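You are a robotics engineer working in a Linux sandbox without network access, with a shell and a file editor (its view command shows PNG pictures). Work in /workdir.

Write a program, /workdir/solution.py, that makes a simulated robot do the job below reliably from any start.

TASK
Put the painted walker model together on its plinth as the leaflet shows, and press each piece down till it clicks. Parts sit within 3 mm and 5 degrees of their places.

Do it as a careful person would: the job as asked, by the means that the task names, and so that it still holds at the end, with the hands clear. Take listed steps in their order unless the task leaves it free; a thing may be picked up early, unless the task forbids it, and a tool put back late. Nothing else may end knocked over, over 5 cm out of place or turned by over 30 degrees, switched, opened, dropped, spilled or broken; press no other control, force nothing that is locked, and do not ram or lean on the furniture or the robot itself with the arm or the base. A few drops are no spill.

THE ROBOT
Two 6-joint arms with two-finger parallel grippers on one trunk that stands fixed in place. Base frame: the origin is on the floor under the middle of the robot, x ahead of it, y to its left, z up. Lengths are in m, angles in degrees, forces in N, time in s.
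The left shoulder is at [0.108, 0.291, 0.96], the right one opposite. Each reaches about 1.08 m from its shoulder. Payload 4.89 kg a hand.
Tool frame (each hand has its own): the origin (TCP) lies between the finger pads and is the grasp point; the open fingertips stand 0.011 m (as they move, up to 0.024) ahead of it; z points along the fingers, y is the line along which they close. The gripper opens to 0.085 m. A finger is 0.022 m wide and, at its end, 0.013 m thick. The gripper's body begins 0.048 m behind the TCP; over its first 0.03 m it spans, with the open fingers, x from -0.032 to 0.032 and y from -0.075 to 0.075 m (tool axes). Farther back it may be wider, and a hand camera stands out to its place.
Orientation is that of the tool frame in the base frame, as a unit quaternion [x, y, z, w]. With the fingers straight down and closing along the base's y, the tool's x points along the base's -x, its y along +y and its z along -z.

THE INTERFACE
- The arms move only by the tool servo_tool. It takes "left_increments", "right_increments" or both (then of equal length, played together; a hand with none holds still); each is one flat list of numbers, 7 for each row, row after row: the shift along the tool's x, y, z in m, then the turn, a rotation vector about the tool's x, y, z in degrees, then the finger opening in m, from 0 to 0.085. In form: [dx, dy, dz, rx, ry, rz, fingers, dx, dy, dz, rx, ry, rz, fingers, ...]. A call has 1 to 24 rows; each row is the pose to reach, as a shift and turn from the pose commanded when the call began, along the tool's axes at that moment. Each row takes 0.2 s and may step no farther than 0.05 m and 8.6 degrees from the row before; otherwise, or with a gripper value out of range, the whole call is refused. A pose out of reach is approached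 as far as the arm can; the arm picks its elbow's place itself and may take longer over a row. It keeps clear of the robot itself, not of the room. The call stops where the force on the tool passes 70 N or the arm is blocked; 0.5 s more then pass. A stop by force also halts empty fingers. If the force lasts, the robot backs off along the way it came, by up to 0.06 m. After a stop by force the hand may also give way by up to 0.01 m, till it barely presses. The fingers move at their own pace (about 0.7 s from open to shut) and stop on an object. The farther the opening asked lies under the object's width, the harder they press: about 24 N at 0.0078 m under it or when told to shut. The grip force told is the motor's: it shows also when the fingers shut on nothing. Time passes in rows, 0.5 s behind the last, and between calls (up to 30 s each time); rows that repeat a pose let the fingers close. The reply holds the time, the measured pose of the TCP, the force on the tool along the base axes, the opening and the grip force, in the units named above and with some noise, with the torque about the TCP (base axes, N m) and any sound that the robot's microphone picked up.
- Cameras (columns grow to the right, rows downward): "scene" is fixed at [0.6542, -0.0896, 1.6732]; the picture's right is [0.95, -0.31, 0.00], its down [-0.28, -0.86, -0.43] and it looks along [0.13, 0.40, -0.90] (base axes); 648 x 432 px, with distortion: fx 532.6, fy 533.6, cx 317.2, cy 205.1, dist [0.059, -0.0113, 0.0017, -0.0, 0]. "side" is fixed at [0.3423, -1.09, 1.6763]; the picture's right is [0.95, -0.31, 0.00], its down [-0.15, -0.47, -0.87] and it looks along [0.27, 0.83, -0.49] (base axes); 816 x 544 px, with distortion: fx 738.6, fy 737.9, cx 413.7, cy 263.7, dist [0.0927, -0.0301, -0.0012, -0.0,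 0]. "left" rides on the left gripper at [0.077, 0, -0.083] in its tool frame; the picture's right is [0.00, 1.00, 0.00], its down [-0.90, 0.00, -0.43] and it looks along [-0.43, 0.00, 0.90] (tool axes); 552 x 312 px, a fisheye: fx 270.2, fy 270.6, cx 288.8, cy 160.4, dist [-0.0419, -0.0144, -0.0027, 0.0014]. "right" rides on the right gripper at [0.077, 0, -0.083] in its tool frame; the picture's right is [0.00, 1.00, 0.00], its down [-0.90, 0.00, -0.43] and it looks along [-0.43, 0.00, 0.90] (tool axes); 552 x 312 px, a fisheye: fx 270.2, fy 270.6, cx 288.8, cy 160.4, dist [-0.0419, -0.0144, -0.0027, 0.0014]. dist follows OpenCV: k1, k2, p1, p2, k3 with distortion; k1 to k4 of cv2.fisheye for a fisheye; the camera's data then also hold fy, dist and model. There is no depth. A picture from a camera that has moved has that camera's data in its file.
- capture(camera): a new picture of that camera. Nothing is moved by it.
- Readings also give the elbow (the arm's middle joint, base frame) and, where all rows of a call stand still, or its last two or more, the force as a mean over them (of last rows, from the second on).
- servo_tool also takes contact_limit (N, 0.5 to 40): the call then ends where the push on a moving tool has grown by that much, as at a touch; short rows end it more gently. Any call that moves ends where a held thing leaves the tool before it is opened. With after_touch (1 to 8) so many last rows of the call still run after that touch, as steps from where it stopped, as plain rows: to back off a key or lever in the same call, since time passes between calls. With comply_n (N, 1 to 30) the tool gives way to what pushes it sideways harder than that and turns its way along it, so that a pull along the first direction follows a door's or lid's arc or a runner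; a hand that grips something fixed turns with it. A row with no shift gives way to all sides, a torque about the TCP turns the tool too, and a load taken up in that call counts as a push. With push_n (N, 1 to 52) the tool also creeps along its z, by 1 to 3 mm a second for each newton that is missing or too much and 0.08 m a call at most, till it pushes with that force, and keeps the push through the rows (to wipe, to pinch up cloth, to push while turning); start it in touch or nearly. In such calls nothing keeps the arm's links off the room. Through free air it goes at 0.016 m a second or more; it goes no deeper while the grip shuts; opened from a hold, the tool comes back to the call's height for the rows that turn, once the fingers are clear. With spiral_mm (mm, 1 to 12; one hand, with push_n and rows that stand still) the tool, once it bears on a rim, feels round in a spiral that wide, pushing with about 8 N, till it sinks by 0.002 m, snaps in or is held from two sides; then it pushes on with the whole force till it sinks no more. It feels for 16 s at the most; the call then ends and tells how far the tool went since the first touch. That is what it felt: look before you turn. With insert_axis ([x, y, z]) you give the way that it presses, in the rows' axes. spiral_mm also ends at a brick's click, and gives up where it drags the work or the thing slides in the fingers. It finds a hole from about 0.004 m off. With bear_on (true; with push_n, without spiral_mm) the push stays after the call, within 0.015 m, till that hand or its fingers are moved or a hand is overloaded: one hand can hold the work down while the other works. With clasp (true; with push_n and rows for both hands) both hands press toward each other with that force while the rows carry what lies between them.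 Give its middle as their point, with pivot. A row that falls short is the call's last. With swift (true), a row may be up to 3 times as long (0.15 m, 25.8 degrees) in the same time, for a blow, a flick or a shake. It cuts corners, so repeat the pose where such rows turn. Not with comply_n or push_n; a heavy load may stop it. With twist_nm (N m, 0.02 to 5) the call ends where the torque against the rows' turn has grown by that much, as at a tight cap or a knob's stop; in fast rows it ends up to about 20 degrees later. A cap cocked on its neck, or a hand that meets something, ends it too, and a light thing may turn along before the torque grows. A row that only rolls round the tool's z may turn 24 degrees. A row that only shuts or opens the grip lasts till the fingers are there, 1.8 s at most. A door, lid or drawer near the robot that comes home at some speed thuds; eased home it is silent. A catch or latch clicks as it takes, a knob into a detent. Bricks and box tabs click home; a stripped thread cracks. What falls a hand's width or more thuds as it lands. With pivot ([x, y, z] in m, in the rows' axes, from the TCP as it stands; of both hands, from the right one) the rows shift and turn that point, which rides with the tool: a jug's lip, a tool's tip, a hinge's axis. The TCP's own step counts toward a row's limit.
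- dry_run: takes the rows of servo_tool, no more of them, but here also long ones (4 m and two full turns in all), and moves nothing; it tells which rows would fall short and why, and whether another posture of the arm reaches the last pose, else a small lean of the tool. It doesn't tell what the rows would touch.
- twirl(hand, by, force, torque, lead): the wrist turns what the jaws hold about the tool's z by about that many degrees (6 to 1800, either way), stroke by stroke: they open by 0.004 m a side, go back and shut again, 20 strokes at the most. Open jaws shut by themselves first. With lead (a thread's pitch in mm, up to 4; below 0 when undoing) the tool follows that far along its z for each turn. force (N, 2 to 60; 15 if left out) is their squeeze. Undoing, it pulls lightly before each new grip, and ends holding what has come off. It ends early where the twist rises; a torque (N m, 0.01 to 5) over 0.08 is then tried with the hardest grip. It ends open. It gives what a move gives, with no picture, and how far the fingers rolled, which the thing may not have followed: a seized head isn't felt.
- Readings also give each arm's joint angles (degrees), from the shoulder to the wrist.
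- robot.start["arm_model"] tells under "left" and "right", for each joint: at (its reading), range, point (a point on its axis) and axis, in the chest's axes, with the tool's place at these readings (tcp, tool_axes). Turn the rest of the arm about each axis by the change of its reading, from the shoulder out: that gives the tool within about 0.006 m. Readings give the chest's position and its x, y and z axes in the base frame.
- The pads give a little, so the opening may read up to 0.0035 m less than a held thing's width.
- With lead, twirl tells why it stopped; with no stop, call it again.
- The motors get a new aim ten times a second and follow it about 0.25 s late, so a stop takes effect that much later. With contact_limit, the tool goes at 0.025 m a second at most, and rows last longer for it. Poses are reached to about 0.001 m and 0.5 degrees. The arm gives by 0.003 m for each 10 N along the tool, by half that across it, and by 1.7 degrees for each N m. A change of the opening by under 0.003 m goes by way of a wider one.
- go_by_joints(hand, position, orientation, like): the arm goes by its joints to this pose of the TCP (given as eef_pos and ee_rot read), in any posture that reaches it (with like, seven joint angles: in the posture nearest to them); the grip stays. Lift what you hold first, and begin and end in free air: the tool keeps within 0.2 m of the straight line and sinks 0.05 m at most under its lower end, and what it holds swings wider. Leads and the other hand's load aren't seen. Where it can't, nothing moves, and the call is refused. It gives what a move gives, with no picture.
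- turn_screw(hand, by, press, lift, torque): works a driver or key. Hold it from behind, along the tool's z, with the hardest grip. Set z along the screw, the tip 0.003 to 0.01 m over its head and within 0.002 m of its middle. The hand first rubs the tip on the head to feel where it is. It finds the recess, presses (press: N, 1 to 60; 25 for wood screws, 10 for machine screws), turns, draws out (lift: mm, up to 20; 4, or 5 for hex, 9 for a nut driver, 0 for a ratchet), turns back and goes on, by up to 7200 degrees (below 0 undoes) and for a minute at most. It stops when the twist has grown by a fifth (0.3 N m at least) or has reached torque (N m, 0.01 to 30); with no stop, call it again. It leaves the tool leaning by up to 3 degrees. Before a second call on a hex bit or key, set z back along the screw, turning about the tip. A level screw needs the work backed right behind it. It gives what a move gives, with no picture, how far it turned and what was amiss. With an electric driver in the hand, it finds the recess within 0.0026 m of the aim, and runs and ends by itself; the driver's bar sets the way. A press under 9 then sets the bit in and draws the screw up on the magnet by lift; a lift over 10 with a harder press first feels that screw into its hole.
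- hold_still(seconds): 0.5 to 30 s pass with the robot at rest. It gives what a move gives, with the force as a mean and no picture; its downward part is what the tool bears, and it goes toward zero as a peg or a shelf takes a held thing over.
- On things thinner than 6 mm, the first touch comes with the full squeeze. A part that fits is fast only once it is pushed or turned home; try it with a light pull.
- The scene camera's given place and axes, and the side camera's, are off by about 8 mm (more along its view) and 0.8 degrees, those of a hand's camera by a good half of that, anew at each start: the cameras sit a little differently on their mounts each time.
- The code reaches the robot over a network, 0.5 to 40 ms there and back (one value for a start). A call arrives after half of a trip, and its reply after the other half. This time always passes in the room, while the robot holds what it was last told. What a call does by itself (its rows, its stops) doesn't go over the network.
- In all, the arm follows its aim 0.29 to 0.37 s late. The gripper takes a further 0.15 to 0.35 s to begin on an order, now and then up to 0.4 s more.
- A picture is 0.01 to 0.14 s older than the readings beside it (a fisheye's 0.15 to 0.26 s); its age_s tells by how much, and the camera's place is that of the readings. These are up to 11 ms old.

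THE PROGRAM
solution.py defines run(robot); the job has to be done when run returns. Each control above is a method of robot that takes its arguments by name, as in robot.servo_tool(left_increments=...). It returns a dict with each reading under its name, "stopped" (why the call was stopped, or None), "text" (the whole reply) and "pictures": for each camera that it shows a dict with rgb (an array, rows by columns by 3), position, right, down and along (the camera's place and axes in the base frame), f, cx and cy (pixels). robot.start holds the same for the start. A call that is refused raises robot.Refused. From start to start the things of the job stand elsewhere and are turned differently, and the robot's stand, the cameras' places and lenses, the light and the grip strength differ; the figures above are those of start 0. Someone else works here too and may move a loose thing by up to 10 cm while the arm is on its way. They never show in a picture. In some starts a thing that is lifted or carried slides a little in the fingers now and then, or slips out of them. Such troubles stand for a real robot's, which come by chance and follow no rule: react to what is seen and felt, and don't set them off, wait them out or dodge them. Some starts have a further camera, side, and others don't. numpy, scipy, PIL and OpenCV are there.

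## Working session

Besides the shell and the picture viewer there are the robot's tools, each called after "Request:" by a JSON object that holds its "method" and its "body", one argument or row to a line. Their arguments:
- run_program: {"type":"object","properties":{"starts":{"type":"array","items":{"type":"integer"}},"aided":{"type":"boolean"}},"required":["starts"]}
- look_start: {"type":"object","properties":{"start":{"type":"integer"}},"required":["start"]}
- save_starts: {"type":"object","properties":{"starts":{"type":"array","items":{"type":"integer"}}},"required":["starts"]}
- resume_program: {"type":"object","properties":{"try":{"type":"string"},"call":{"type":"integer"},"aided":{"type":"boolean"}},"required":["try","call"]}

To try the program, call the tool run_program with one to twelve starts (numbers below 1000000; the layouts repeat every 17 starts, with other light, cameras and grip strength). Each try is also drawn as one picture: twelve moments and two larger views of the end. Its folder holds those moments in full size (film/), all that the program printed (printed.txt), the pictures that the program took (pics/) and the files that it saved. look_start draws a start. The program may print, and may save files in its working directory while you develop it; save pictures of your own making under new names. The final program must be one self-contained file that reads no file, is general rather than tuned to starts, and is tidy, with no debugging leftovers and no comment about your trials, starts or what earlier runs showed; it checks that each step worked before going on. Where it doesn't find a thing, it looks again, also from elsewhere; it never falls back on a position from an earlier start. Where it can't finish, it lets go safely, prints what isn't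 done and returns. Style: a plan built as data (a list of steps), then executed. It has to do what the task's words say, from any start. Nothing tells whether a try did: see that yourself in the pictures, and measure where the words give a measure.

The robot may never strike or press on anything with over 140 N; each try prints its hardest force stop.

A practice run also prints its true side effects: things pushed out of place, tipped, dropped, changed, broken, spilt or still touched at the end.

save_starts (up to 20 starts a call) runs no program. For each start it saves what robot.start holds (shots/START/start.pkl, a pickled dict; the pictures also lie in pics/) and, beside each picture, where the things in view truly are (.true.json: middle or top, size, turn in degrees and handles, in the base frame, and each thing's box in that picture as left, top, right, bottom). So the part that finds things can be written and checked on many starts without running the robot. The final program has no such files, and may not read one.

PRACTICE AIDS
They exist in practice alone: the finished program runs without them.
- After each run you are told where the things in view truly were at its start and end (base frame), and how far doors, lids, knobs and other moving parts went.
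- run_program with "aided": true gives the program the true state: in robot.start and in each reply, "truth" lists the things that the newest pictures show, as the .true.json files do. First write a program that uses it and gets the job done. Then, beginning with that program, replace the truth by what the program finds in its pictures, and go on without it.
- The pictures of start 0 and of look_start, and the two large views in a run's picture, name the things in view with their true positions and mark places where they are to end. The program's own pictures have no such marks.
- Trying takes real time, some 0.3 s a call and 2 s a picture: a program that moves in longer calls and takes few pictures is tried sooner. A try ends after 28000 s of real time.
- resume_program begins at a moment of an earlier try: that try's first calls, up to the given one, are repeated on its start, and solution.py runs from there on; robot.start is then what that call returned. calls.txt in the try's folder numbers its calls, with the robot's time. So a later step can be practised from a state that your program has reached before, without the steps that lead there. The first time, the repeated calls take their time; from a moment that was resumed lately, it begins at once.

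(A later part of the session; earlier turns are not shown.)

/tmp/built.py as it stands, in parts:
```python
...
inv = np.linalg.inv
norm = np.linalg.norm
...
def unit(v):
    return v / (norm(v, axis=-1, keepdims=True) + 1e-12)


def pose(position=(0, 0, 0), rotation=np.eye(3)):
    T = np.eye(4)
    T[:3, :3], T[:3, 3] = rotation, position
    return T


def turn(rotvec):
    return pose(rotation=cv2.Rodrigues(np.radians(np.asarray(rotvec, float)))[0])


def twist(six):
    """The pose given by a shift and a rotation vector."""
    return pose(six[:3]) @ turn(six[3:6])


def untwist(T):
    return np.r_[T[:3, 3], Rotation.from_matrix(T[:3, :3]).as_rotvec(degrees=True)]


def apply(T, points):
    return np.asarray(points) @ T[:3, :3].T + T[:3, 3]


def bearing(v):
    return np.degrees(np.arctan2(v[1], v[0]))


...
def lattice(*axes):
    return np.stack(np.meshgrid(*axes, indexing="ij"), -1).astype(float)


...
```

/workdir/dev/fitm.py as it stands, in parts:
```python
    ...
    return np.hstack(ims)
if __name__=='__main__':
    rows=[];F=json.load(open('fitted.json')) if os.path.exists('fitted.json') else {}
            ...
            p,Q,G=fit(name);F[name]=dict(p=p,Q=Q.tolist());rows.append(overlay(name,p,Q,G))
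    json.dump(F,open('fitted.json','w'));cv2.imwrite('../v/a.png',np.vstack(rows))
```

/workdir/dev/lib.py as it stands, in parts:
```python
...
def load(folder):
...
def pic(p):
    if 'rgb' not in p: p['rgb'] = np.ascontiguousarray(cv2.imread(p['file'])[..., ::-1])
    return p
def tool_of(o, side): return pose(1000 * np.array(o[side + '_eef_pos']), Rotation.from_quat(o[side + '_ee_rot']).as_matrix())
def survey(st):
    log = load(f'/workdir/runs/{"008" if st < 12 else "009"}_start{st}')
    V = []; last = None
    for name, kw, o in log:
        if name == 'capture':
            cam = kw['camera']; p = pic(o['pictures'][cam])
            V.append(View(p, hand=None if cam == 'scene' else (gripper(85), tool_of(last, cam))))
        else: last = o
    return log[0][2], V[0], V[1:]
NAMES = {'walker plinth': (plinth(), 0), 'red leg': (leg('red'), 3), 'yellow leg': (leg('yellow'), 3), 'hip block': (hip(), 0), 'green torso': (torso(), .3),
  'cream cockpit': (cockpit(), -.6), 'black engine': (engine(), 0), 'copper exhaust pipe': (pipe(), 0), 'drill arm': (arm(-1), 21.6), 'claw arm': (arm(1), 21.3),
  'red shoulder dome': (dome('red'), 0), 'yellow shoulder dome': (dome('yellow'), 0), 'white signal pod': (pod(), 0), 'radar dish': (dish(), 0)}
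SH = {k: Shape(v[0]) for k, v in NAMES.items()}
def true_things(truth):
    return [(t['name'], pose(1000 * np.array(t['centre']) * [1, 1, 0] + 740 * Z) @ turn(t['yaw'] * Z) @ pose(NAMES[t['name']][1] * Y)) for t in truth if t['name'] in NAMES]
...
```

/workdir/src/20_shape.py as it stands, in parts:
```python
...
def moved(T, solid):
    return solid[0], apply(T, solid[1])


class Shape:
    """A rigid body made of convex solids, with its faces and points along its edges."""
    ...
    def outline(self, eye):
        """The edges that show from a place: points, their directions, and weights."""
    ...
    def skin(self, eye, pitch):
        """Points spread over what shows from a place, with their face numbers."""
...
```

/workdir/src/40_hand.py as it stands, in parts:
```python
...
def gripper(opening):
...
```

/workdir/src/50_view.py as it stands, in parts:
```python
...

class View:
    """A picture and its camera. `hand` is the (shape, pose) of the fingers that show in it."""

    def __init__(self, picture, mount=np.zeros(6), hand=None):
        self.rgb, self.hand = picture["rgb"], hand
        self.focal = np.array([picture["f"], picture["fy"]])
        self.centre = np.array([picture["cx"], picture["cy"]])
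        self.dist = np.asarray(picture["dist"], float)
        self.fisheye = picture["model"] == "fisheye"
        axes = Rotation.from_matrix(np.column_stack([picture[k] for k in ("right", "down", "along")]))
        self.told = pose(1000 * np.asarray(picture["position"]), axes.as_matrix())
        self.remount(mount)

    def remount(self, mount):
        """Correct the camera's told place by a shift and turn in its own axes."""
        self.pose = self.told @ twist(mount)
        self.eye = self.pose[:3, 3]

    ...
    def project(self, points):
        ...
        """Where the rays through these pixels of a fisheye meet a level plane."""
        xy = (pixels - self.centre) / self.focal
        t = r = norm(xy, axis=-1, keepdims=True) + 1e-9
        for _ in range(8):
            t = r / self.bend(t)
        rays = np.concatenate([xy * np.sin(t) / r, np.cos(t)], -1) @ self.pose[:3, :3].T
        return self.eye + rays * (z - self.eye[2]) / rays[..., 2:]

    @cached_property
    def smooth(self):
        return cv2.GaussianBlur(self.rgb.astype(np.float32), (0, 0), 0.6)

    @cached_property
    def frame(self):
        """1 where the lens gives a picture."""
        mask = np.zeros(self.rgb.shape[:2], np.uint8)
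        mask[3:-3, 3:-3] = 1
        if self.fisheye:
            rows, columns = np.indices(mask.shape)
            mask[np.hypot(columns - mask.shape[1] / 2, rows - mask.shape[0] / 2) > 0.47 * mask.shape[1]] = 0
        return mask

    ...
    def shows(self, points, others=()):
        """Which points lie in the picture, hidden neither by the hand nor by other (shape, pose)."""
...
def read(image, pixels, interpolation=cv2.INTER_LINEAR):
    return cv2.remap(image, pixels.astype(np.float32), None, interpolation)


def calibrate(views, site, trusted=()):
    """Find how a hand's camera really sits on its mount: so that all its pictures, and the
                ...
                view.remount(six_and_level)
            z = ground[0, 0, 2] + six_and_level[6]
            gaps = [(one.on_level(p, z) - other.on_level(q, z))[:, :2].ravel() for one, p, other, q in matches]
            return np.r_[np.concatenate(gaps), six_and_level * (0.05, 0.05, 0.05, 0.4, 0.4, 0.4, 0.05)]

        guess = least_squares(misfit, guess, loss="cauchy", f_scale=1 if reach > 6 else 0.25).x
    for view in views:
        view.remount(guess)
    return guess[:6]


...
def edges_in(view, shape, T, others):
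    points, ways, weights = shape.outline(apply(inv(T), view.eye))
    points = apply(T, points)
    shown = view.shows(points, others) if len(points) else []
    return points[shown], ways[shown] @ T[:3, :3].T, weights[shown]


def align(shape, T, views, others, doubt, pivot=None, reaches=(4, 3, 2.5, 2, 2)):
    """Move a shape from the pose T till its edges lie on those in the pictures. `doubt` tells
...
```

View /workdir/v/a.png

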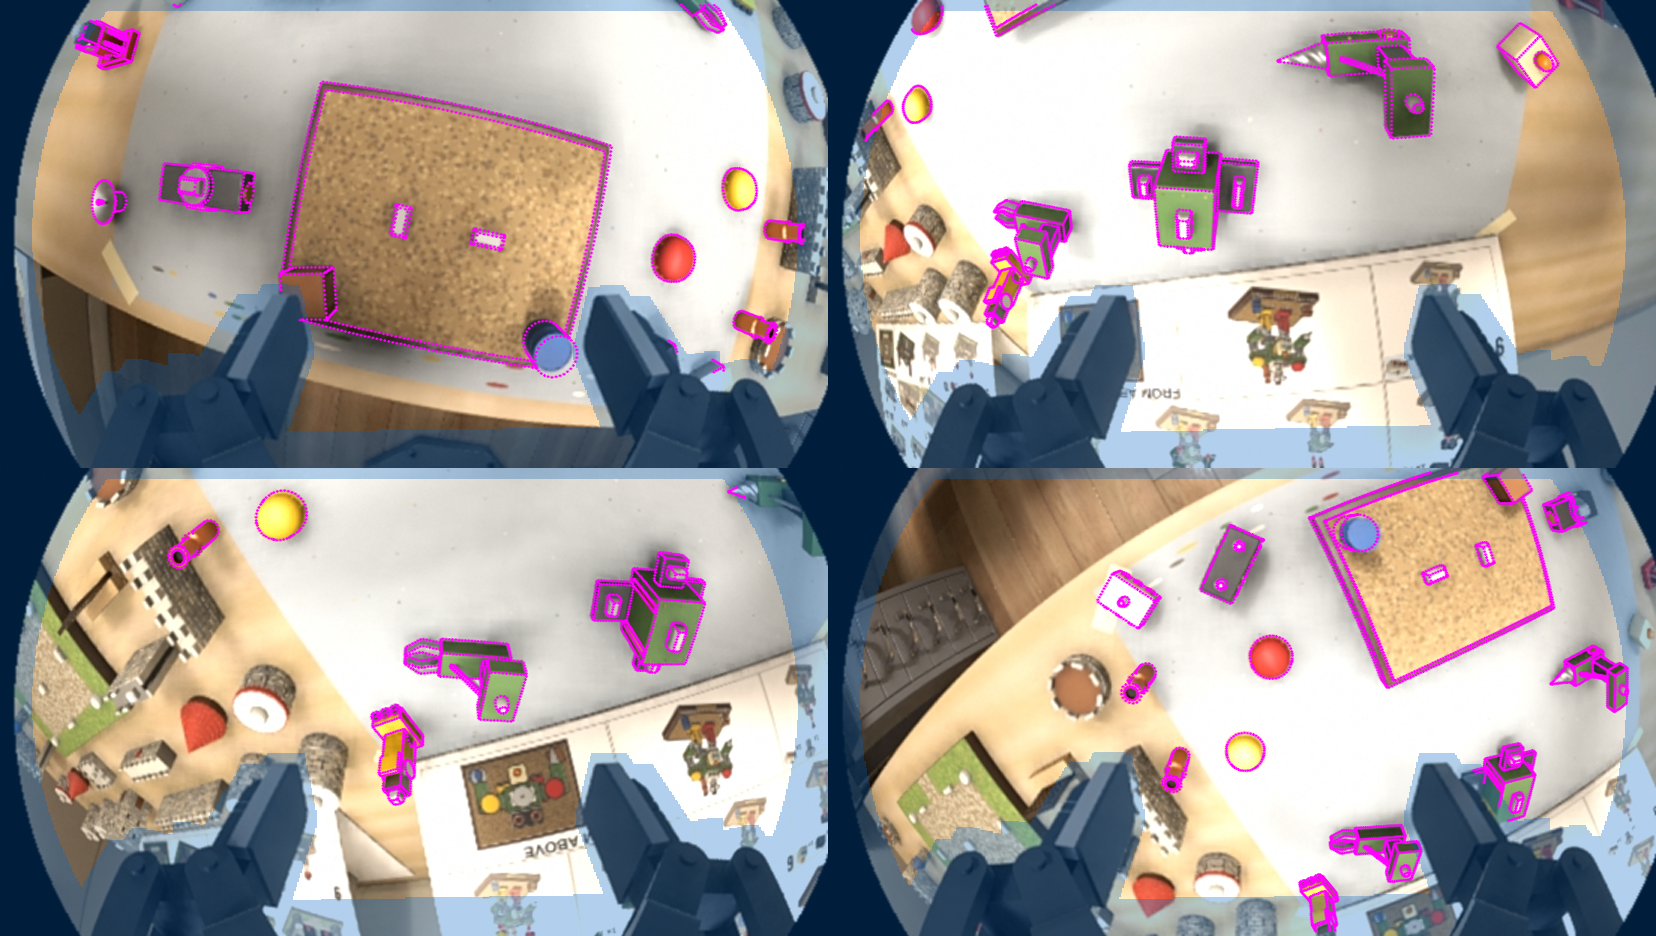

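```bash
cd /workdir/dev; cat > /tmp/t.py <<'E'
import sys; sys.path.insert(0,'/workdir/dev')
from lib import *
FIT=pickle.load(open('survey_fit.pkl','rb'))
for st in (4,10,13,1):
    s0, sc, V = survey(st); m,F=FIT[st];TT=true_things(s0['truth'])
    side='right' if st==13 else 'left'
    M0=inv(tool_of(s0,side))@View(pic(s0['pictures'][side])).told
    print(st,untwist(M0))
    for v in V:
        v.remount(m)
        n,T=F[0];A=align(SH[n],T,[v],[(SH[a],b) for a,b in F[1:]],(5,5,.01,.01,.01,5))
        print('  ',untwist(inv(M0)@inv(v.hand[1])@v.told),'plinth',(A-TT[0][1])[:2,3])
E
OMP_NUM_THREADS=1 python3 /tmp/t.py; grep -h age_s ../runs/008_start10/pics/*left.json | head -3 | cut -c1-400; cat ../runs/008_start10/calls.txt | head -12
```

```text
4 [ 77.1    0.5  -82.5  -19.91 -19.97  88.41]
   [ 0.23  0.07  0.39 -0.05 -0.06 -0.02] plinth [-0.46  0.23]
   [-0.67 -0.57 -0.01 -0.13 -0.03 -0.11] plinth [-0.95  0.05]
   [-0.8   0.11  0.08 -0.06  0.08 -0.09] plinth [-0.73  0.65]
   [-0.58  0.68  0.15 -0.07 -0.   -0.05] plinth [-0.6  -0.05]
   [ 0.06  0.17 -0.02  0.07 -0.04  0.06] plinth [-1.04 -0.16]
   [-0.09  0.87  0.47 -0.    0.06 -0.05] plinth [-0.71 -0.18]
   [-0.55  0.71  0.21 -0.06  0.06 -0.05] plinth [-0.63  0.46]
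   [-0.13  0.2   0.51  0.03 -0.03 -0.09] plinth [-3.99 -1.2 ]
   [-0.1  -0.02 -0.1  -0.05  0.09  0.01] plinth [-4.07  3.68]
   [-0.01 -0.07 -0.32  0.07 -0.06 -0.04] plinth [-2.16  2.54]
   [-0.27 -0.27  0.    0.05  0.11 -0.07] plinth [-0.81  0.16]
   [-0.06 -0.49  0.36  0.01 -0.1  -0.05] plinth [ 0.15 -0.29]
   [-0.04 -0.15  0.18 -0.05  0.   -0.04] plinth [-1.53  1.09]
10 [ 76.5   -0.5  -82.2  -19.98 -20.    88.47]
   [ 0.06  0.15 -0.19  0.06  0.01 -0.05] plinth [-0.37 -0.19]
   [-0.06 -0.14  0.07 -0.02  0.09 -0.01] plinth [-0.54 -0.03]
   [ 0.62  0.28 -0.07  0.04  0.03 -0.06] plinth [-0.13  0.28]
   [ 1.14  0.1  -0.35 -0.02  0.09 -0.04] plinth [-0.32 -0.37]
   [-0.08 -0.66 -0.21 -0.07  0.02 -0.02] plinth [-0.56 -0.3 ]
   [ 0.64 -0.67 -0.09 -0.07  0.1   0.03] plinth [-0.26 -0.19]
   [ 0.99 -0.85 -0.67  0.03 -0.02 -0.04] plinth [-0.22 -0.47]
   [-0.18 -0.24 -0.41  0.01  0.04 -0.02] plinth [-2.97  0.38]
   [-0.24 -0.04 -0.4   0.03  0.13 -0.06] plinth [-2.11  4.53]
   [-0.29  0.12 -0.26  0.04  0.05 -0.08] plinth [0.52 3.11]
   [ 0.21 -0.02 -0.36 -0.   -0.03  0.04] plinth [-0.43 -0.31]
   [-0.21  0.11 -0.2   0.03  0.04 -0.08] plinth [ 1.19 -0.02]
   [-0.03  0.23  0.03 -0.01 -0.   -0.05] plinth [-0.32  1.02]
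13 [ 77.7   -0.2  -82.3  -19.98 -19.95  88.43]
   [ 0.29  0.22  0.19  0.03  0.1  -0.02] plinth [-0.73  0.37]
   [-0.45  0.09 -0.31 -0.06 -0.05 -0.03] plinth [-0.82  0.54]
   [-0.62  0.96  0.47 -0.01 -0.08 -0.04] plinth [-1.39  0.85]
   [ 0.01  1.67  0.59 -0.05 -0.16  0.02] plinth [-0.33  0.16]
   [ 0.95  0.13  0.11 -0.07  0.02  0.04] plinth [-0.53  0.19]
   [ 1.25  1.04  0.42 -0.07 -0.06 -0.01] plinth [-1.24  0.99]
   [ 0.69  1.45  0.57 -0.11 -0.03  0.02] plinth [-1.51  0.94]
   [ 0.46  0.15 -0.43  0.03  0.07  0.01] plinth [-1.99 -1.17]
   [ 0.31 -0.17 -0.24 -0.07 -0.04  0.01] plinth [-0.88  0.47]
   [0.3  0.11 0.01 0.01 0.01 0.03] plinth [-2.11  2.16]
   [ 0.09 -0.13 -0.02  0.02 -0.06 -0.07] plinth [-1.8  2.5]
   [ 0.13  0.15  0.03  0.02 -0.   -0.08] plinth [-0.9   1.23]
   [-0.    0.12  0.12  0.05  0.09 -0.05] plinth [-1.31  0.31]
1 [ 76.6    0.5  -82.2  -19.88 -19.91  88.37]
   [-0.08  0.02 -0.02 -0.02 -0.01 -0.05] plinth [-0.    1.47]
   [ 0.32 -0.72 -0.46 -0.11 -0.12 -0.09] plinth [-0.64  0.69]
   [-0.15 -0.9  -0.4  -0.22 -0.09 -0.01] plinth [-0.44  1.1 ]
   [-0.94 -0.64  0.06 -0.25  0.   -0.06] plinth [-0.67  1.48]
   [-0.45  0.51  0.04  0.01  0.07  0.08] plinth [-0.85  1.18]
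   [-0.74  0.39  0.01 -0.13  0.12 -0.01] plinth [-0.11  1.43]
   [-1.3  -0.2   0.09 -0.17  0.15  0.11] plinth [-0.11  1.21]
   [-0.27  0.4   0.18 -0.01  0.06 -0.01] plinth [-0.49 -0.68]
   [-0.03  0.29 -0.12  0.    0.04 -0.04] plinth [-0.75  0.27]
   [ 0.    0.1   0.   -0.02  0.06  0.01] plinth [-0.63  1.17]
   [ 0.04  0.04 -0.2   0.03 -0.07 -0.01] plinth [-0.63  1.17]
   [-0.04 -0.06 -0.03 -0.06 -0.01  0.04] plinth [-0.33  1.55]
   [ 0.14  0.23  0.06 -0.05 -0.03 -0.11] plinth [-0.75  1.4 ]
{"position": [0.4711, 0.3777, 1.1485], "right": [0.0015, 1.0, 0.0001], "down": [0.9027, -0.0015, 0.4303], "along": [0.4303, -0.0006, -0.9027], "f": 270.2, "cx": 288.8, "cy": 160.4, "fy": 270.6, "dist": [-0.0419, -0.0144, -0.0027, 0.0014], "model": "fisheye", "age_s": 0.171}
{"position": [0.6861, 0.2172, 0.9768], "right": [0.3038, 0.9527, -0.0009], "down": [0.9492, -0.3027, 0.0856], "along": [0.0812, -0.0269, -0.9963], "f": 270.2, "cx": 288.8, "cy": 160.4, "fy": 270.6, "dist": [-0.0419, -0.0144, -0.0027, 0.0014], "model": "fisheye", "age_s": 0.181}
{"position": [0.6528, 0.3397, 0.8972], "right": [0.9263, 0.3767, -0.0009], "down": [0.2674, -0.656, 0.7058], "along": [0.2653, -0.6541, -0.7084], "f": 270.2, "cx": 288.8, "cy": 160.4, "fy": 270.6, "dist": [-0.0419, -0.0144, -0.0027, 0.0014], "model": "fisheye", "age_s": 0.166}
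1 2.7 s servo_tool
2 2.7 s capture
3 5.4 s servo_tool
4 5.4 s capture
5 8.2 s servo_tool
6 8.3 s capture
7 10.7 s servo_tool
8 10.8 s capture
9 13.2 s servo_tool
10 13.2 s capture
11 18.3 s servo_tool
12 20.1 s servo_tool
```

```bash
cd /workdir/dev; cat > /tmp/t.py <<'E'
import sys; sys.path.insert(0,'/workdir/dev')
from lib import *
for st in range(0,17,2):
    s0, sc, V = survey(st)
    def res(x):
        M=twist(x[:6]);out=[]
        for v in V:
            C=v.hand[1]@M
            out.append(np.r_[v.told[:3,3]-C[:3,3]-x[6:9],3*(untwist(v.told@inv(C))[3:]-x[9:12])])
        return np.ravel(out)
    s=least_squares(lambda x:np.r_[res(x),0.01*x[6:]],np.r_[77,0,-83,-20,-20,88.4,np.zeros(6)])
    print(st,s.x,'rms',res(s.x).reshape(-1,6).std(0)/[1,1,1,3,3,3])
print(s0['text'][:300]); print({k:v for k,v in s0.items() if k not in('truth','pictures','text','arm_model')})
E
OMP_NUM_THREADS=1 python3 /tmp/t.py
```

```text
0 [ 76.91   0.04 -82.83 -19.95 -20.01  88.46  -0.32  -0.4   -0.49   0.03   0.03   0.21] rms [0.18 0.2  0.16 0.04 0.03 0.05]
2 [ 76.94  -0.03 -82.99 -20.02 -19.98  88.48  -0.14   0.51  -0.67   0.05  -0.07   0.03] rms [0.12 0.14 0.17 0.04 0.04 0.05]
4 [ 76.8    0.12 -83.18 -19.94 -20.01  88.45  -0.28   0.38  -0.81  -0.03   0.05   0.09] rms [0.1  0.15 0.23 0.05 0.04 0.05]
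6 [ 76.86   0.08 -83.2  -20.01 -19.98  88.27   0.54   0.01  -0.98   0.08  -0.04  -0.14] rms [0.15 0.15 0.13 0.05 0.04 0.05]
8 [ 76.96   0.1  -82.98 -19.97 -20.04  88.4    0.46  -0.46  -0.59  -0.06  -0.04  -0.07] rms [0.16 0.18 0.17 0.04 0.03 0.04]
10 [ 76.82  -0.01 -83.1  -20.   -19.97  88.41  -0.02  -0.64  -0.74   0.01   0.    -0.02] rms [0.16 0.13 0.15 0.04 0.04 0.04]
12 [ 76.93  -0.08 -82.9  -19.99 -19.96  88.33   0.25  -0.43  -0.4    0.07  -0.    -0.09] rms [0.16 0.17 0.16 0.05 0.02 0.05]
14 [ 76.85   0.08 -83.03 -19.98 -20.01  88.35   0.35  -0.48  -0.85  -0.06  -0.01  -0.06] rms [0.14 0.17 0.15 0.04 0.03 0.03]
16 [ 76.94   0.04 -82.93 -19.99 -20.02  88.35  -0.24  -0.6   -0.56   0.04   0.03   0.07] rms [0.21 0.17 0.17 0.04 0.03 0.05]
time_s: 0.0
left_eef_pos: [0.5621, 0.4964, 1.0878]
left_ee_rot: [0.0, 1.0, 0.0, 0.0]
left_contact_force: [-0.5, -0.4, -0.8]
left_wrist_torque: [0.03, 0.0, 0.02]
left_grip_width: 0.0853
left_finger_force: 0.1
left_joint angles: [-24.0, 0.2, 0.0, 97.8, 98.1, 90.0, -24.0]
left_elbow: [0.0682, 0.4149, 1
{'stopped': None, 'time_s': 0.0, 'left_eef_pos': [0.5621, 0.4964, 1.0878], 'left_ee_rot': [0.0, 1.0, 0.0, 0.0], 'left_contact_force': [-0.5, -0.4, -0.8], 'left_wrist_torque': [0.03, 0.0, 0.02], 'left_grip_width': 0.0853, 'left_finger_force': 0.1, 'left_joint angles': [-24.0, 0.2, 0.0, 97.8, 98.1, 90.0, -24.0], 'left_elbow': [0.0682, 0.4149, 1.3865], 'right_eef_pos': [0.5539, -0.0853, 1.0659], 'right_ee_rot': [0.001, 1.0, 0.001, 0.0], 'right_contact_force': [-0.1, 0.0, -0.2], 'right_wrist_torque': [0.01, -0.02, -0.01], 'right_grip_width': 0.0854, 'right_finger_force': 0.0, 'right_joint angles': [21.1, 12.9, 0.0, 86.8, 99.8, 90.0, 21.2], 'right_elbow': [0.1432, -0.3788, 1.3745], 'chest position': [0.0001, -0.0, 0.9599], 'chest axes': [[1.0, -0.0004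, 0.0], [0.0004, 1.0, 0.0], [0.0, 0.0, 1.0]]}
```

```bash
cd /workdir/src; python3 - <<'E'
s=open('50_view.py').read()
s=s.replace('''    def __init__(self, picture, mount=np.zeros(6), hand=None):
        self.rgb, self.hand = picture["rgb"], hand
''','''    def __init__(self, picture, told=None, hand=None):
        self.rgb, self.hand = picture["rgb"], hand
''').replace('''        axes = Rotation.from_matrix(np.column_stack([picture[k] for k in ("right", "down", "along")]))
        self.told = pose(1000 * np.asarray(picture["position"]), axes.as_matrix())
        self.remount(mount)
''','''        self.told = camera_pose(picture) if told is None else told
        self.remount(np.zeros(6))
''').replace('''class View:''','''def camera_pose(picture):
    axes = Rotation.from_matrix(np.column_stack([picture[k] for k in ("right", "down", "along")]))
    return pose(1000 * np.asarray(picture["position"]), axes.as_matrix())


class View:''').replace("    return guess[:6]\n","    return guess\n")
open('50_view.py','w').write(s)
s=open('../dev/lib.py').read()
s=s.replace('''            V.append(View(p, hand=None if cam == 'scene' else (gripper(85), tool_of(last, cam))))''','''            if cam == 'scene': V.append(View(p)); continue
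            M = inv(tool_of(log[0][2], cam)) @ camera_pose(log[0][2]['pictures'][cam])
            tool = pose(tool_of(last, cam)[:3, 3], (camera_pose(p) @ inv(M))[:3, :3])
            V.append(View(p, tool @ M, (gripper(85), tool)))''')
open('../dev/lib.py','w').write(s)
E
cd ../dev; cat > /tmp/t.py <<'E'
import sys; sys.path.insert(0,'/workdir/dev')
from lib import *
from multiprocessing import Pool
def f(st):
    s0, sc, V = survey(st); TT = true_things(s0['truth']);o=''
    for n_ in (7,13):
        m = calibrate(V[:n_], TT[0][1])
        for v in V: v.remount(m)
        F = []
        for n, T in TT:
            oth = [(SH[a], b) for a, b in TT if b is not T]
            vs = sorted([v for v in V if v.shows(apply(T, [SH[n].middle]))[0]], key=lambda v: norm(v.eye - T[:3, 3]))[:5]
            F.append((n, align(SH[n], T, vs, oth, (5, 5, .01, .01, .01, .01 if n.split()[-1] in ('pipe', 'dome', 'dish') else 5))))
        E = np.array([untwist(inv(pose(a[1][:3, 3])) @ b[1] @ inv(a[1]) @ pose(a[1][:3, 3])) for a, b in zip(TT, F)])
        o+=f'{st} {m} mean {E.mean(0)[[0, 1, 5]]} sd {E.std(0)[[0, 1, 5]]}\n'
    return o
print(''.join(Pool(2).map(f,(0,2,4,7,10,12,13,15))))
E
OMP_NUM_THREADS=1 python3 /tmp/t.py
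```

```text
0 [ 2.13 -1.21  9.81 -0.87  0.21 -0.32  0.41] mean [-0.2   0.7   0.52] sd [1.57 1.55 0.82]
0 [ 3.95 -0.53  7.35 -0.71 -0.32  0.36  0.63] mean [ 0.06 -0.15 -0.14] sd [0.44 0.45 0.51]
2 [-0.74  3.68 11.6  -0.54 -0.13 -0.09  0.46] mean [ 0.17 -0.18  0.18] sd [0.4  0.46 0.41]
2 [-0.18  4.   10.45 -0.46 -0.3  -0.03  0.55] mean [ 0.17 -0.32  0.09] sd [0.45 0.43 0.36]
4 [-2.04 -2.26  4.45  0.06 -0.29  0.25  0.99] mean [-0.03 -0.19 -0.03] sd [0.5  0.59 0.49]
4 [-2.33 -1.62  4.35  0.22 -0.19  0.07  1.12] mean [-0.07 -0.03  0.03] sd [0.56 0.51 0.27]
7 [-2.62  6.36  4.82  0.06 -0.14  0.11  0.4 ] mean [ 0.03 -0.04 -0.3 ] sd [0.64 0.56 0.6 ]
7 [-3.02  6.4   4.37  0.06 -0.01 -0.06  0.44] mean [ 0.17 -0.02 -0.22] sd [0.41 0.46 0.51]
10 [ 2.73  4.28  4.23 -0.7   0.04 -0.06  0.79] mean [-0.16 -0.22 -0.13] sd [0.66 0.37 0.35]
10 [ 2.83  4.37  3.7  -0.69  0.02 -0.27  0.86] mean [ 0.05 -0.12 -0.05] sd [0.5  0.38 0.42]
12 [ 2.15  0.65  5.61  0.33  0.02 -0.31  0.59] mean [ 0.07 -0.02 -0.09] sd [0.47 0.52 0.29]
12 [ 2.1   1.16  4.98  0.45  0.03 -0.37  0.77] mean [ 0.08 -0.02 -0.08] sd [0.44 0.53 0.28]
13 [  1.25   0.97 -11.25  -0.21   0.25   0.54   1.08] mean [-0.36 -0.08  0.19] sd [0.68 0.82 0.65]
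13 [ 1.5   0.6  -9.93 -0.32  0.18  0.57  1.1 ] mean [-0.42 -0.   -0.04] sd [0.46 0.42 0.32]
15 [-5.06 -2.32 -9.67  0.28  0.33 -0.13  0.62] mean [ 0.42  0.2  -0.14] sd [0.4  0.52 0.45]
15 [-4.   -1.85 -8.62  0.41  0.05 -0.12  0.58] mean [ 0.35 -0.14 -0.16] sd [0.5  0.38 0.33]
```

```bash
cd /workdir/dev; cat > t_fit.py <<'E'
from lib import *
from multiprocessing import Pool
def f(st):
    s0, sc, V = survey(st); TT = true_things(s0['truth'])
    m = calibrate(V, TT[0][1])
    for v in V: v.remount(m)
    F = []
    for n, T in TT:
        oth = [(SH[a], b) for a, b in TT if b is not T]
        vs = sorted([v for v in V if v.shows(apply(T, [SH[n].middle]))[0]], key=lambda v: norm(v.eye - T[:3, 3]))[:5]
        F.append((n, align(SH[n], pose(m[6]*Z)@T, vs, oth, (5, 5, .01, .01, .01, .01 if n.split()[-1] in ('pipe', 'dome', 'dish') else 5))))
    whole=Shape([moved(T,s) for n,T in F for s in NAMES[n][0]])
    A=align(whole,np.eye(4),[sc],[],(15,15,15,1,1,1),reaches=(12,9,6,4,3,2,2))
    sc.told=inv(A)@sc.told;sc.remount(np.zeros(6))
    C=[]
    for k,v in enumerate([sc]+V):
        for n,T in F:
            if norm(v.eye-T[:3,3])>380 and k: continue
            P,face=SH[n].skin(apply(inv(T),v.eye),2);ok=v.shows(apply(T,P),[(SH[a],b) for a,b in F if b is not T])
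            P,face=apply(T,P[ok]),face[ok]
            if not len(P): continue
            E=edges_in(v,SH[n],T,[])[0]
            if not len(E): continue
            uv=v.project(P);d=cKDTree(v.project(E)).query(uv)[0]
            c=read(v.smooth,uv[None])[0]
            C+=[(k,n,SH[n].paints[f],SH[n].normals[f][2],dd,*cc) for f,dd,cc in zip(face,d,c)]
    return st,(m,F,sc.told,C)
pickle.dump(dict(Pool(2).map(f,range(17))), open('survey_fit.pkl', 'wb'))
E
OMP_NUM_THREADS=1 python3 t_fit.py; cat > /tmp/t.py <<'E'
import sys; sys.path.insert(0,'/workdir/dev')
from lib import *
D=pickle.load(open('survey_fit.pkl','rb'))
np.set_printoptions(precision=0)
rows=[]
paints='sand brown clay blue red yellow green cream orange cyan black grille iron steel stud copper white brass'.split()
for st,(m,F,told,C) in D.items():
    k=np.array([c[0] for c in C]);p=np.array([c[2] for c in C]);A=np.array([c[3:] for c in C],float)
    print(st,'scene',np.median(A[(k==0)&(p=='sand'),2:],0),'hand',np.median(A[(k>0)&(p=='sand'),2:],0),np.array([np.median(A[(k==j)&(p=='sand'),3]) for j in range(1,14) if ((k==j)&(p=='sand')).any()]))
    for sel in (k==0,k>0):
        row=[]
        for q in paints:
            c=A[sel&(p==q)&(A[:,1]>1.2),2:]
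            if len(c)<3: row.append(np.zeros((20,80,3)));continue
            c=c[np.argsort(c.sum(1))][np.linspace(0,len(c)-1,800).astype(int)]
            t=np.repeat(c.reshape(40,20,3).transpose(1,0,2),2,1);t[:,-2:]=0;row.append(t)
        rows.append(np.hstack(row))
im=np.vstack([np.zeros((20,80*len(paints),3))]+rows[::2]+[np.zeros((6,80*len(paints),3))]+rows[1::2]).clip(0,255).astype(np.uint8)[...,::-1].copy()
for i,q in enumerate(paints): cv2.putText(im,q,(80*i+2,14),0,.5,(255,255,255),1)
cv2.imwrite('../v/a.png',im)
E
python3 /tmp/t.py
```

```text
0 scene [192. 158. 110.] hand [176. 151. 109.] [138. 158. 176. 114. 154. 143. 142. 189. 178. 173. 137. 168.]
1 scene [196. 155. 106.] hand [195. 156. 106.] [153. 174. 166. 111. 146. 151. 135. 201. 167. 164. 198.]
2 scene [185. 157. 110.] hand [170. 148. 104.] [129. 154. 154. 120. 143. 140. 154. 203. 190. 144. 176.]
3 scene [153. 126.  89.] hand [174. 144. 102.] [130. 155. 150. 121. 126. 146. 131. 182. 169. 155.]
4 scene [209. 178. 129.] hand [193. 167. 122.] [190. 174. 164. 131. 165. 152. 152. 196. 200. 197. 166. 189.]
5 scene [189. 161. 119.] hand [158. 137. 100.] [143. 139. 130. 117. 125. 135. 125. 174. 174. 145. 163.]
6 scene [155. 130.  91.] hand [174. 142. 102.] [127. 149. 142. 134. 136. 129. 123. 209. 203. 146. 180.]
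7 scene [177. 144. 100.] hand [227. 184. 130.] [206. 169. 182. 142. 179. 174. 180. 219. 190. 219. 192. 193.]
8 scene [200. 158. 107.] hand [198. 162. 112.] [157. 168. 188. 135. 160. 151. 147. 216. 170. 170. 158. 180.]
9 scene [183. 157. 116.] hand [167. 144. 104.] [153. 142. 138. 116. 140. 139. 136. 202. 157. 160. 153.]
10 scene [172. 140.  97.] hand [180. 146. 101.] [138. 145. 151. 126. 136. 143. 137. 170. 161. 165. 147. 179.]
11 scene [210. 179. 129.] hand [189. 159. 113.] [149. 161. 148. 132. 178. 152. 149. 210. 188. 188. 150. 196.]
12 scene [169. 147. 112.] hand [203. 167. 125.] [161. 162. 160. 141. 167. 156. 165. 177. 183. 194. 181. 183.]
13 scene [164. 139. 105.] hand [179. 155. 118.] [173. 157. 150. 147. 142. 143. 160. 160. 160. 181. 150. 161.]
14 scene [177. 146. 101.] hand [171. 146. 116.] [132. 161. 151. 121. 139. 142. 124. 197. 175. 179. 159. 179.]
15 scene [190. 162. 117.] hand [184. 154. 111.] [148. 169. 166. 129. 155. 159. 134. 186. 163. 153.]
16 scene [169. 136.  94.] hand [165. 142.  98.] [132. 155. 147. 125. 139. 132. 134. 191. 167. 145. 147.]
```

View /workdir/v/a.png

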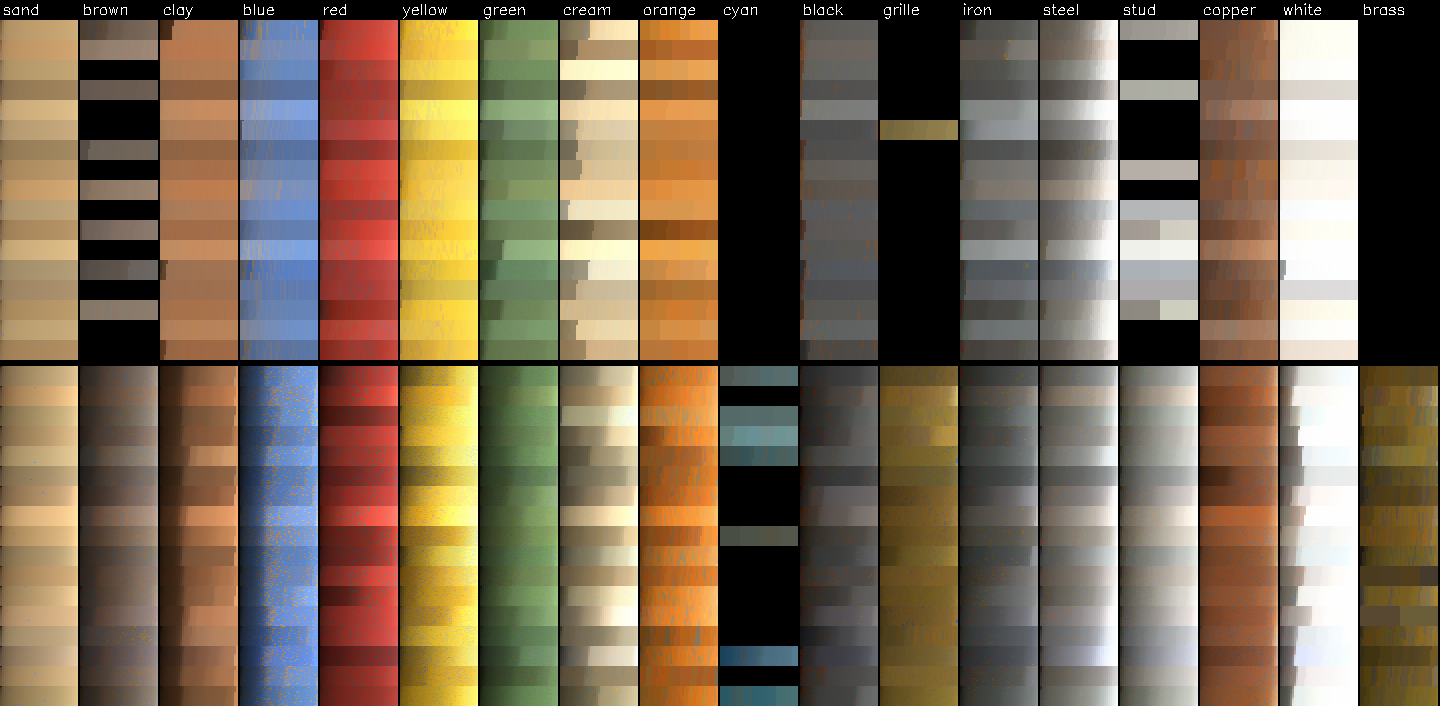

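```bash
cd /workdir/dev; cat > /tmp/t.py <<'E'
import sys; sys.path.insert(0,'/workdir/dev')
from lib import *
D=pickle.load(open('survey_fit.pkl','rb'))
paints='sand brown clay blue red yellow green cream orange cyan black grille iron steel stud copper white brass'.split()
def feat(c):
    s=c.mean(-1)+20
    return np.stack([100*(c[...,0]-c[...,1])/s,100*((c[...,0]+c[...,1])/2-c[...,2])/s,c.mean(-1)],-1)
acc={q:[] for q in paints+['mat','wood']}
for st,(m,F,told,C) in D.items():
    k=np.array([c[0] for c in C]);p=np.array([c[2] for c in C]);A=np.array([c[3:] for c in C],float)
    for sel in (k==0,k>0):
        sand=np.median(A[sel&(p=='sand'),2:],0);g=np.array([183,153,110])/sand;g/=g.mean()
        for q in paints:
            a=A[sel&(p==q)&(A[:,1]>1.0)]
            if len(a): a=a[np.random.randint(len(a),size=min(len(a),2000))];acc[q].append(np.c_[feat(a[:,2:]*g),feat(a[:,2:]),a[:,0]])
    s0,sc,V=survey(st)
    for v in V:
        v.remount(m)
        for q,L in (('mat',lattice(np.arange(-150,150,10),np.arange(-30,150,10),[0])),('wood',lattice(np.arange(-400,-280,5),np.arange(0,200,10),[0]))):
            P=apply(F[0][1],L.reshape(-1,3));P=P[v.shows(P,[(SH[a],b) for a,b in F])]
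            if len(P): c=read(v.smooth,v.project(P)[None])[0];acc[q].append(np.c_[feat(c*g),feat(c),np.ones(len(c))])
np.set_printoptions(precision=0)
for q,a in acc.items():
    a=np.vstack(a);pc=lambda x:np.percentile(x,[5,25,50,75,95]) if len(x) else ''
    print('%-7s'%q,'a',pc(a[:,0]),'b',pc(a[:,1]),'top',pc(a[a[:,6]>.7,2]),'side',pc(a[a[:,6]<=.7,2]),'| raw',pc(a[:,3])[[0,4]],pc(a[:,4])[[0,4]])
E
python3 /tmp/t.py
```

```text
sand    a [15. 17. 18. 18. 20.] b [31. 33. 35. 35. 37.] top [107. 132. 148. 163. 189.] side [ 39.  60.  79.  94. 126.] | raw [13. 24.] [28. 41.]
brown   a [ 5. 10. 14. 18. 25.] b [ 6. 11. 16. 22. 32.] top [ 47.  73.  97. 121. 154.] side [35. 43. 50. 62. 91.] | raw [ 4. 25.] [ 4. 32.]
clay    a [29. 35. 37. 39. 41.] b [36. 42. 45. 47. 49.] top [ 77.  93. 109. 131. 158.] side [26. 34. 40. 48. 70.] | raw [28. 43.] [35. 51.]
blue    a [-26. -22. -19. -11.  10.] b [-54. -47. -42. -27.  13.] top [106. 133. 148. 162. 188.] side [ 33.  50.  66.  90. 142.] | raw [-26.   9.] [-56.  14.]
red     a [ 48.  77.  90.  99. 109.] b [30. 46. 54. 59. 65.] top [ 59.  83. 101. 119. 146.] side [ 35.  51.  66.  82. 108.] | raw [ 47. 109.] [30. 66.]
yellow  a [ 1. 13. 21. 27. 31.] b [38. 60. 74. 85. 94.] top [121. 158. 181. 201. 223.] side [ 64.  90. 115. 142. 179.] | raw [ 0. 33.] [38. 94.]
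green   a [-25. -22. -19. -17. -10.] b [17. 22. 25. 28. 32.] top [ 72. 100. 115. 128. 152.] side [32. 46. 59. 74. 94.] | raw [-27. -10.] [15. 34.]
cream   a [-1.  6.  8. 10. 13.] b [ 8. 19. 23. 25. 30.] top [133. 178. 203. 231. 250.] side [ 63.  90. 112. 139. 175.] | raw [ 0. 15.] [ 7. 32.]
orange  a [25. 41. 52. 62. 71.] b [47. 64. 75. 84. 96.] top [101. 126. 145. 163. 184.] side [ 72.  94. 119. 140. 169.] | raw [24. 72.] [47. 96.]
cyan    a [-44. -30. -25. -18.  -8.] b [-37. -22. -17.  -8.   3.] top  side [ 68.  77.  88. 105. 132.] | raw [-46.  -6.] [-44.   6.]
black   a [-1.  1.  2.  3. 26.] b [-1.  1.  2.  5. 32.] top [ 47.  64.  78.  93. 110.] side [29. 38. 46. 55. 74.] | raw [-3. 26.] [-6. 33.]
grille  a [15. 20. 22. 25. 27.] b [43. 53. 59. 64. 69.] top [ 54.  58.  70.  76. 100.] side [ 55.  70.  82.  93. 116.] | raw [12. 29.] [42. 69.]
iron    a [-6. -2. -1.  1. 11.] b [-3. -0.  2.  5. 19.] top [ 52.  73.  91. 115. 151.] side [35. 49. 59. 72. 92.] | raw [-7. 11.] [-7. 19.]
steel   a [-2.  0.  2.  4.  8.] b [-2.  1.  4.  7. 14.] top [ 79. 104. 137. 190. 250.] side [ 62.  88. 112. 135. 167.] | raw [-4.  9.] [-4. 15.]
stud    a [-3.  0.  1.  3.  8.] b [ 1.  3.  4.  7. 16.] top [149. 178. 201. 222. 248.] side [ 64.  96. 125. 155. 194.] | raw [-5.  9.] [-3. 17.]
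copper  a [23. 36. 47. 54. 58.] b [25. 39. 50. 58. 65.] top [ 69.  96. 123. 155. 194.] side [ 55.  77.  90. 103. 125.] | raw [22. 60.] [24. 66.]
white   a [-3. -1.  1.  2. 10.] b [-5. -1.  2.  6. 11.] top [224. 240. 249. 254. 255.] side [ 72.  97. 121. 158. 197.] | raw [-3. 10.] [-3. 12.]
brass   a [ 7. 14. 19. 23. 33.] b [23. 41. 56. 66. 75.] top [ 52.  69.  85. 117. 167.] side [ 50.  64.  75.  90. 111.] | raw [ 5. 31.] [23. 75.]
mat     a [-3. -2. -2. -1.  0.] b [-3. -1. -0.  1.  3.] top [118. 165. 196. 222. 251.] side  | raw [-5.  2.] [-8.  6.]
wood    a [14. 15. 16. 16. 18.] b [26. 29. 31. 32. 35.] top [ 96. 127. 148. 164. 189.] side  | raw [11. 21.] [23. 37.]
```

```bash
cd /workdir/src; cat > 60_find.py <<'E'

# --------------------------------------------------------------------------------------
# Finding things
# --------------------------------------------------------------------------------------

# Each paint: redness and its spread, yellowness and its spread, brightness when facing up.
PAINTS = {
    "sand": (18, 6, 35, 7, 150), "brown": (14, 9, 16, 11, 95), "clay": (37, 8, 45, 8, 105),
    "blue": (-19, 10, -42, 16, 145), "red": (88, 22, 53, 14, 105), "yellow": (20, 12, 76, 17, 185),
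    "green": (-19, 7, 25, 8, 112), "cream": (8, 6, 22, 8, 205), "orange": (52, 16, 75, 16, 160),
    "cyan": (-25, 12, -17, 14, 150), "black": (2, 6, 2, 7, 76), "grille": (20, 10, 52, 20, 130),
    "iron": (-1, 6, 2, 7, 95), "steel": (2, 6, 4, 7, 160), "stud": (1, 6, 4, 7, 205),
    "copper": (46, 12, 49, 13, 140), "white": (1, 5, 2, 6, 260), "brass": (19, 10, 55, 18, 125),
    "mat": (-2, 4, 0, 4, 195), "wood": (16, 4, 31, 5, 150),
}


def tones(rgb):
    """Redness, yellowness and log brightness."""
    r, g, b = np.moveaxis(rgb, -1, 0)
    light = (r + g + b) / 3
    return 100 * (r - g) / (light + 20), 100 * ((r + g) / 2 - b) / (light + 20), np.log(light + 1)


def likeness(tone, paint, facing_up):
    """From 0 to 1: how much these tones look like the paint, on a top (1) or on a side (0)."""
    red, red_spread, yellow, yellow_spread, light = PAINTS[paint]
    shade = np.abs(tone[2] - np.log(light * (0.55 + 0.45 * facing_up), dtype=np.float32))
    return np.exp(-0.5 * (((tone[0] - red) / red_spread) ** 2 + ((tone[1] - yellow) / yellow_spread) ** 2
                          + (np.maximum(shade - 0.15, 0) / 0.3) ** 2))


def streaks(image, faint):
    """Cosine and sine of twice the direction in which the image changes; near 0 where it is faint."""
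    dx, dy = (cv2.Sobel(image, -1, *order, scale=1 / 8) for order in ((1, 0), (0, 1)))
    xx, yy, xy = (cv2.transform(product, np.ones((1, 3))) for product in (dx * dx, dy * dy, dx * dy))
    return np.dstack([xx - yy, 2 * xy]) / (xx + yy + faint ** 2)[..., None]


def rate(shape, T, views, others):
    """From 0 to 1: how well the pictures show this shape's edges and paints at the pose T."""
    edges, colours = np.zeros(2), {}
    for view in views:
        points, ways, weights = edges_in(view, shape, T, others)
        if not len(points):
            continue
        sharpness = (200 / norm(apply(T, shape.middle) - view.eye)) ** 2
        pixels = view.project(points)
        u, v = unit(view.project(points + 0.1 * ways) - pixels).T
        response = (read(view.streaks, pixels[None])[0] * np.c_[v * v - u * u, -2 * u * v]).sum(1)
        edges += sharpness * np.array([weights @ response, weights.sum()])

        points, faces = shape.skin(apply(inv(T), view.eye), max(2, shape.radius / 16))
        shown = view.shows(apply(T, points), others)
        if shown.any():
            tone = np.array(tones(read(view.smooth, view.project(apply(T, points[shown]))[None])[0]))
            paints, up = shape.paints[faces[shown]], np.clip(shape.normals[faces[shown]] @ T[2, :3], 0, 1)
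            for paint in set(paints):
                own = paints == paint
                sums = np.array([likeness(tone[:, own], paint, up[own]).sum(), own.sum()])
                colours[paint] = colours.get(paint, 0) + sharpness * sums
    if not colours:
        return 0.0
    matched, area = np.array(list(colours.values())).T
    return float(np.sqrt(max(edges[0] / edges[1], 0) * np.average(matched / area, weights=np.sqrt(area))))


class Overview:
    """Pictures merged on level slices over a stretch of the table, to search it densely."""

    def __init__(self, views, middle, half_size, pitch=2.0):
        self.views, self.pitch, self.slices = views, pitch, {}
        self.grid = lattice(*(np.arange(-half, half, pitch) for half in half_size), [0])[:, :, 0] + middle

    def slice(self, level):
        """For the slice at this height: each view's tones and weights, and the merged streaks."""
        if level not in self.slices:
            layers, merged, total = [], 0, 1e-9
            for view in self.views:
                pixels = view.project(self.grid + level * Z)
                rays = view.eye - self.grid - level * Z
                weight = read(view.free, pixels, cv2.INTER_NEAREST) * (rays[..., 2] / (rays * rays).sum(2)) ** 3
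                weight = (1e7 * weight).astype(np.float32)
                image = read(view.smooth, pixels)
                merged, total = merged + weight[..., None] * streaks(image, 8), total + weight
                layers.append((tones(image), weight))
            self.slices[level] = [(tone, weight / total) for tone, weight in layers], merged / total[..., None], {}
        return self.slices[level]

    def paint(self, level, paint, facing_up):
        layers, _, known = self.slice(level)
        if (paint, facing_up) not in known:
            known[paint, facing_up] = sum(weight * likeness(tone, paint, facing_up) for tone, weight in layers)
        return known[paint, facing_up]

    def guesses(self, shape, rest, turns, count):
        """The likeliest poses of a shape that lies as `rest` says, turned by up to `turns` degrees."""
        (spots, paints, ups), (marks, ways) = template(shape, rest)
        rim = int(2 * shape.radius / self.pitch)

        def padded(image):
            return cv2.copyMakeBorder(image, rim, rim, rim, rim, cv2.BORDER_CONSTANT)

        def shifted(image, point):
            a, b = rim + np.round(point[:2] / self.pitch).astype(int)
            return image[a:a + self.grid.shape[0], b:b + self.grid.shape[1]]

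        keys = [(4 * round(spot[2] / 4), paint, up) for spot, paint, up in zip(spots, paints, ups)]
        paint_maps = {key: padded(self.paint(*key)) for key in set(keys)}
        levels = [4 * round(mark[2] / 4) for mark in marks]
        edge_maps = {level: cv2.split(padded(self.slice(level)[1])) for level in set(levels)}
        yaws = np.arange(0, max(turns, 1), min(15, 150 * self.pitch / shape.radius))
        scores = []
        for yaw in yaws:
            R = turn(yaw * Z)
            colour = sum(shifted(paint_maps[key], spot) for key, spot in zip(keys, apply(R, spots)))
            edge = sum(shifted(edge_maps[level][0], mark) * float(u * u - v * v)
                       - shifted(edge_maps[level][1], mark) * float(2 * u * v)
                       for level, mark, (u, v, _) in zip(levels, apply(R, marks), apply(R, ways)))
            scores.append(colour * np.maximum(edge, 0) / (len(spots) * len(marks)))
        scores, found = np.array(scores), []
        while len(found) < count and scores.max() > 0:
            k, a, b = np.unravel_index(scores.argmax(), scores.shape)
            found.append((scores[k, a, b], pose(self.grid[a, b]) @ turn(yaws[k] * Z) @ rest.pose))
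            gap = np.abs(yaws - yaws[k])
            scores[np.minimum(gap, turns - gap) < 35, max(a - 6, 0):a + 7, max(b - 6, 0):b + 7] = 0
        return found


@dataclass(frozen=True, eq=False)
class Rest:
    """One way in which a shape can lie on a table at z = 0."""
    pose: np.ndarray


@cache
def template(shape, rest):
    """Some points on a lying shape's paints and on its edges, as they show from above."""
    lying = Shape([moved(rest.pose, solid) for solid in shape.solids])
    eyes = lying.middle + 400 * np.array([Z] + [apply(turn(a * Z), (0.5, 0, 0.87)) for a in range(15, 360, 60)])
    spots, faces = map(np.concatenate, zip(*(lying.skin(eye, lying.radius / 14) for eye in eyes)))
    _, paint, amount = np.unique(lying.paints[faces], return_inverse=True, return_counts=True)
    order = np.argsort(paint, kind="stable")
    i = order[spread(amount[paint[order]] ** -0.3, 48)]
    marks, ways, weights = lying.outline(lying.middle + 2000 * Z)
    j = spread(weights, 48)
    return ((spots[i], lying.paints[faces[i]], (lying.normals[faces[i], 2] > 0.7).astype(int)),
            (marks[j], unit(ways[j] * (1, 1, 0))))


def spread(weights, count):
    """So many indices, evenly spread by weight."""
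    return np.searchsorted(np.cumsum(weights), (np.arange(count) + 0.5) / count * weights.sum())

E
python3 - <<'E'
s=open('50_view.py').read()
s=s.replace('''    @cached_property
    def frame(self):''','''    @cached_property
    def streaks(self):
        return streaks(self.smooth, 6)

    @cached_property
    def frame(self):''')
s=s.replace("told=None, hand=None):\n        self.rgb, self.hand = picture[\"rgb\"], hand","told=None, hand=None, balance=1):\n        self.rgb, self.hand, self.balance = picture[\"rgb\"], hand, balance")
s=s.replace("cv2.GaussianBlur(self.rgb.astype(np.float32), (0, 0), 0.6)","cv2.GaussianBlur((self.rgb * self.balance).astype(np.float32), (0, 0), 0.6)")
open('50_view.py','w').write(s)
E
cd ../dev; cat > t_find.py <<'E'
from lib import *
from multiprocessing import Pool
D=pickle.load(open('survey_fit.pkl','rb'))
UP=Rest(np.eye(4))
def sym(n): return 0 if n.split()[-1] in ('pipe','dome','dish') else 180 if n.split()[-1] in('block','engine','pod') else 360
def f(st):
    m,F,told,C=D[st];s0,sc,V=survey(st);out=[];t0=time.time()
    k=np.array([c[0] for c in C]);p=np.array([c[2] for c in C]);A=np.array([c[3:] for c in C],float)
    g=np.array([183,153,110])/np.median(A[(k>0)&(p=='sand'),2:],0);g/=g.mean()
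    for v in V: v.remount(m);v.balance=g
    P=F[0][1];ov=Overview(V,apply(P,[-40,90,0]),(330,380) if st!=13 else (380,380))
    for n in list(SH)[1:]:
        G=ov.guesses(SH[n],UP,sym(n),10);R=[]
        for s,T in G:
            vs=sorted([v for v in V if v.shows(apply(T,[SH[n].middle]))[0]],key=lambda v:norm(v.eye-T[:3,3]))[:4]
            T=align(SH[n],T,vs,[],(4,4,.01,.01,.01,8 if sym(n) else .01))
            d=min((norm(T[:3,3]-U[:3,3]),abs((bearing((inv(U)@T)[:3,0])+sym(n)/2)%sym(n)-sym(n)/2) if sym(n) else 0) for a,U in F if a==n)
            R.append((s,rate(SH[n],T,vs,[]),d[0]<3 and d[1]<8,d[0],T))
        out.append((n,R))
    print(st,round(time.time()-t0),end='; ',flush=True)
    return st,out
if __name__=='__main__':
    O=dict(Pool(2).map(f,[int(a) for a in sys.argv[1:]] or range(17)));pickle.dump(O,open('find.pkl','wb'));print()
    for i,n in enumerate(list(SH)[1:]):
        R=[O[st][i][1] for st in O]
        tr=[max([r[1] for r in x if r[2]],default=0) for x in R]
        rank=[min([k for k,r in enumerate(x) if r[2]],default=99) for x in R]
        near=[max([r[1] for r in x if not r[2] and r[3]<25],default=0) for x in R]
        far=[max([r[1] for r in x if not r[2] and r[3]>=25],default=0) for x in R]
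        print('%-20s'%n,'rank',max(rank),'true %.2f %.2f'%(min(tr),np.median(tr)),'near %.2f margin %.2f'%(max(near),min(np.subtract(tr,near))),'far %.2f margin %.2f'%(max(far),min(np.subtract(tr,far))))
E
OMP_NUM_THREADS=1 OPENBLAS_NUM_THREADS=1 python3 t_find.py
```

```text
0 49; 3 49; 1 49; 4 49; 5 53; 2 53; 6 54; 9 55; 7 51; 10 50; 11 50; 8 52; 12 48; 15 50; 
Still running in the background as job /tmp/bash_jobs.1000/3c1a25b330a4 (pid 2453).
```

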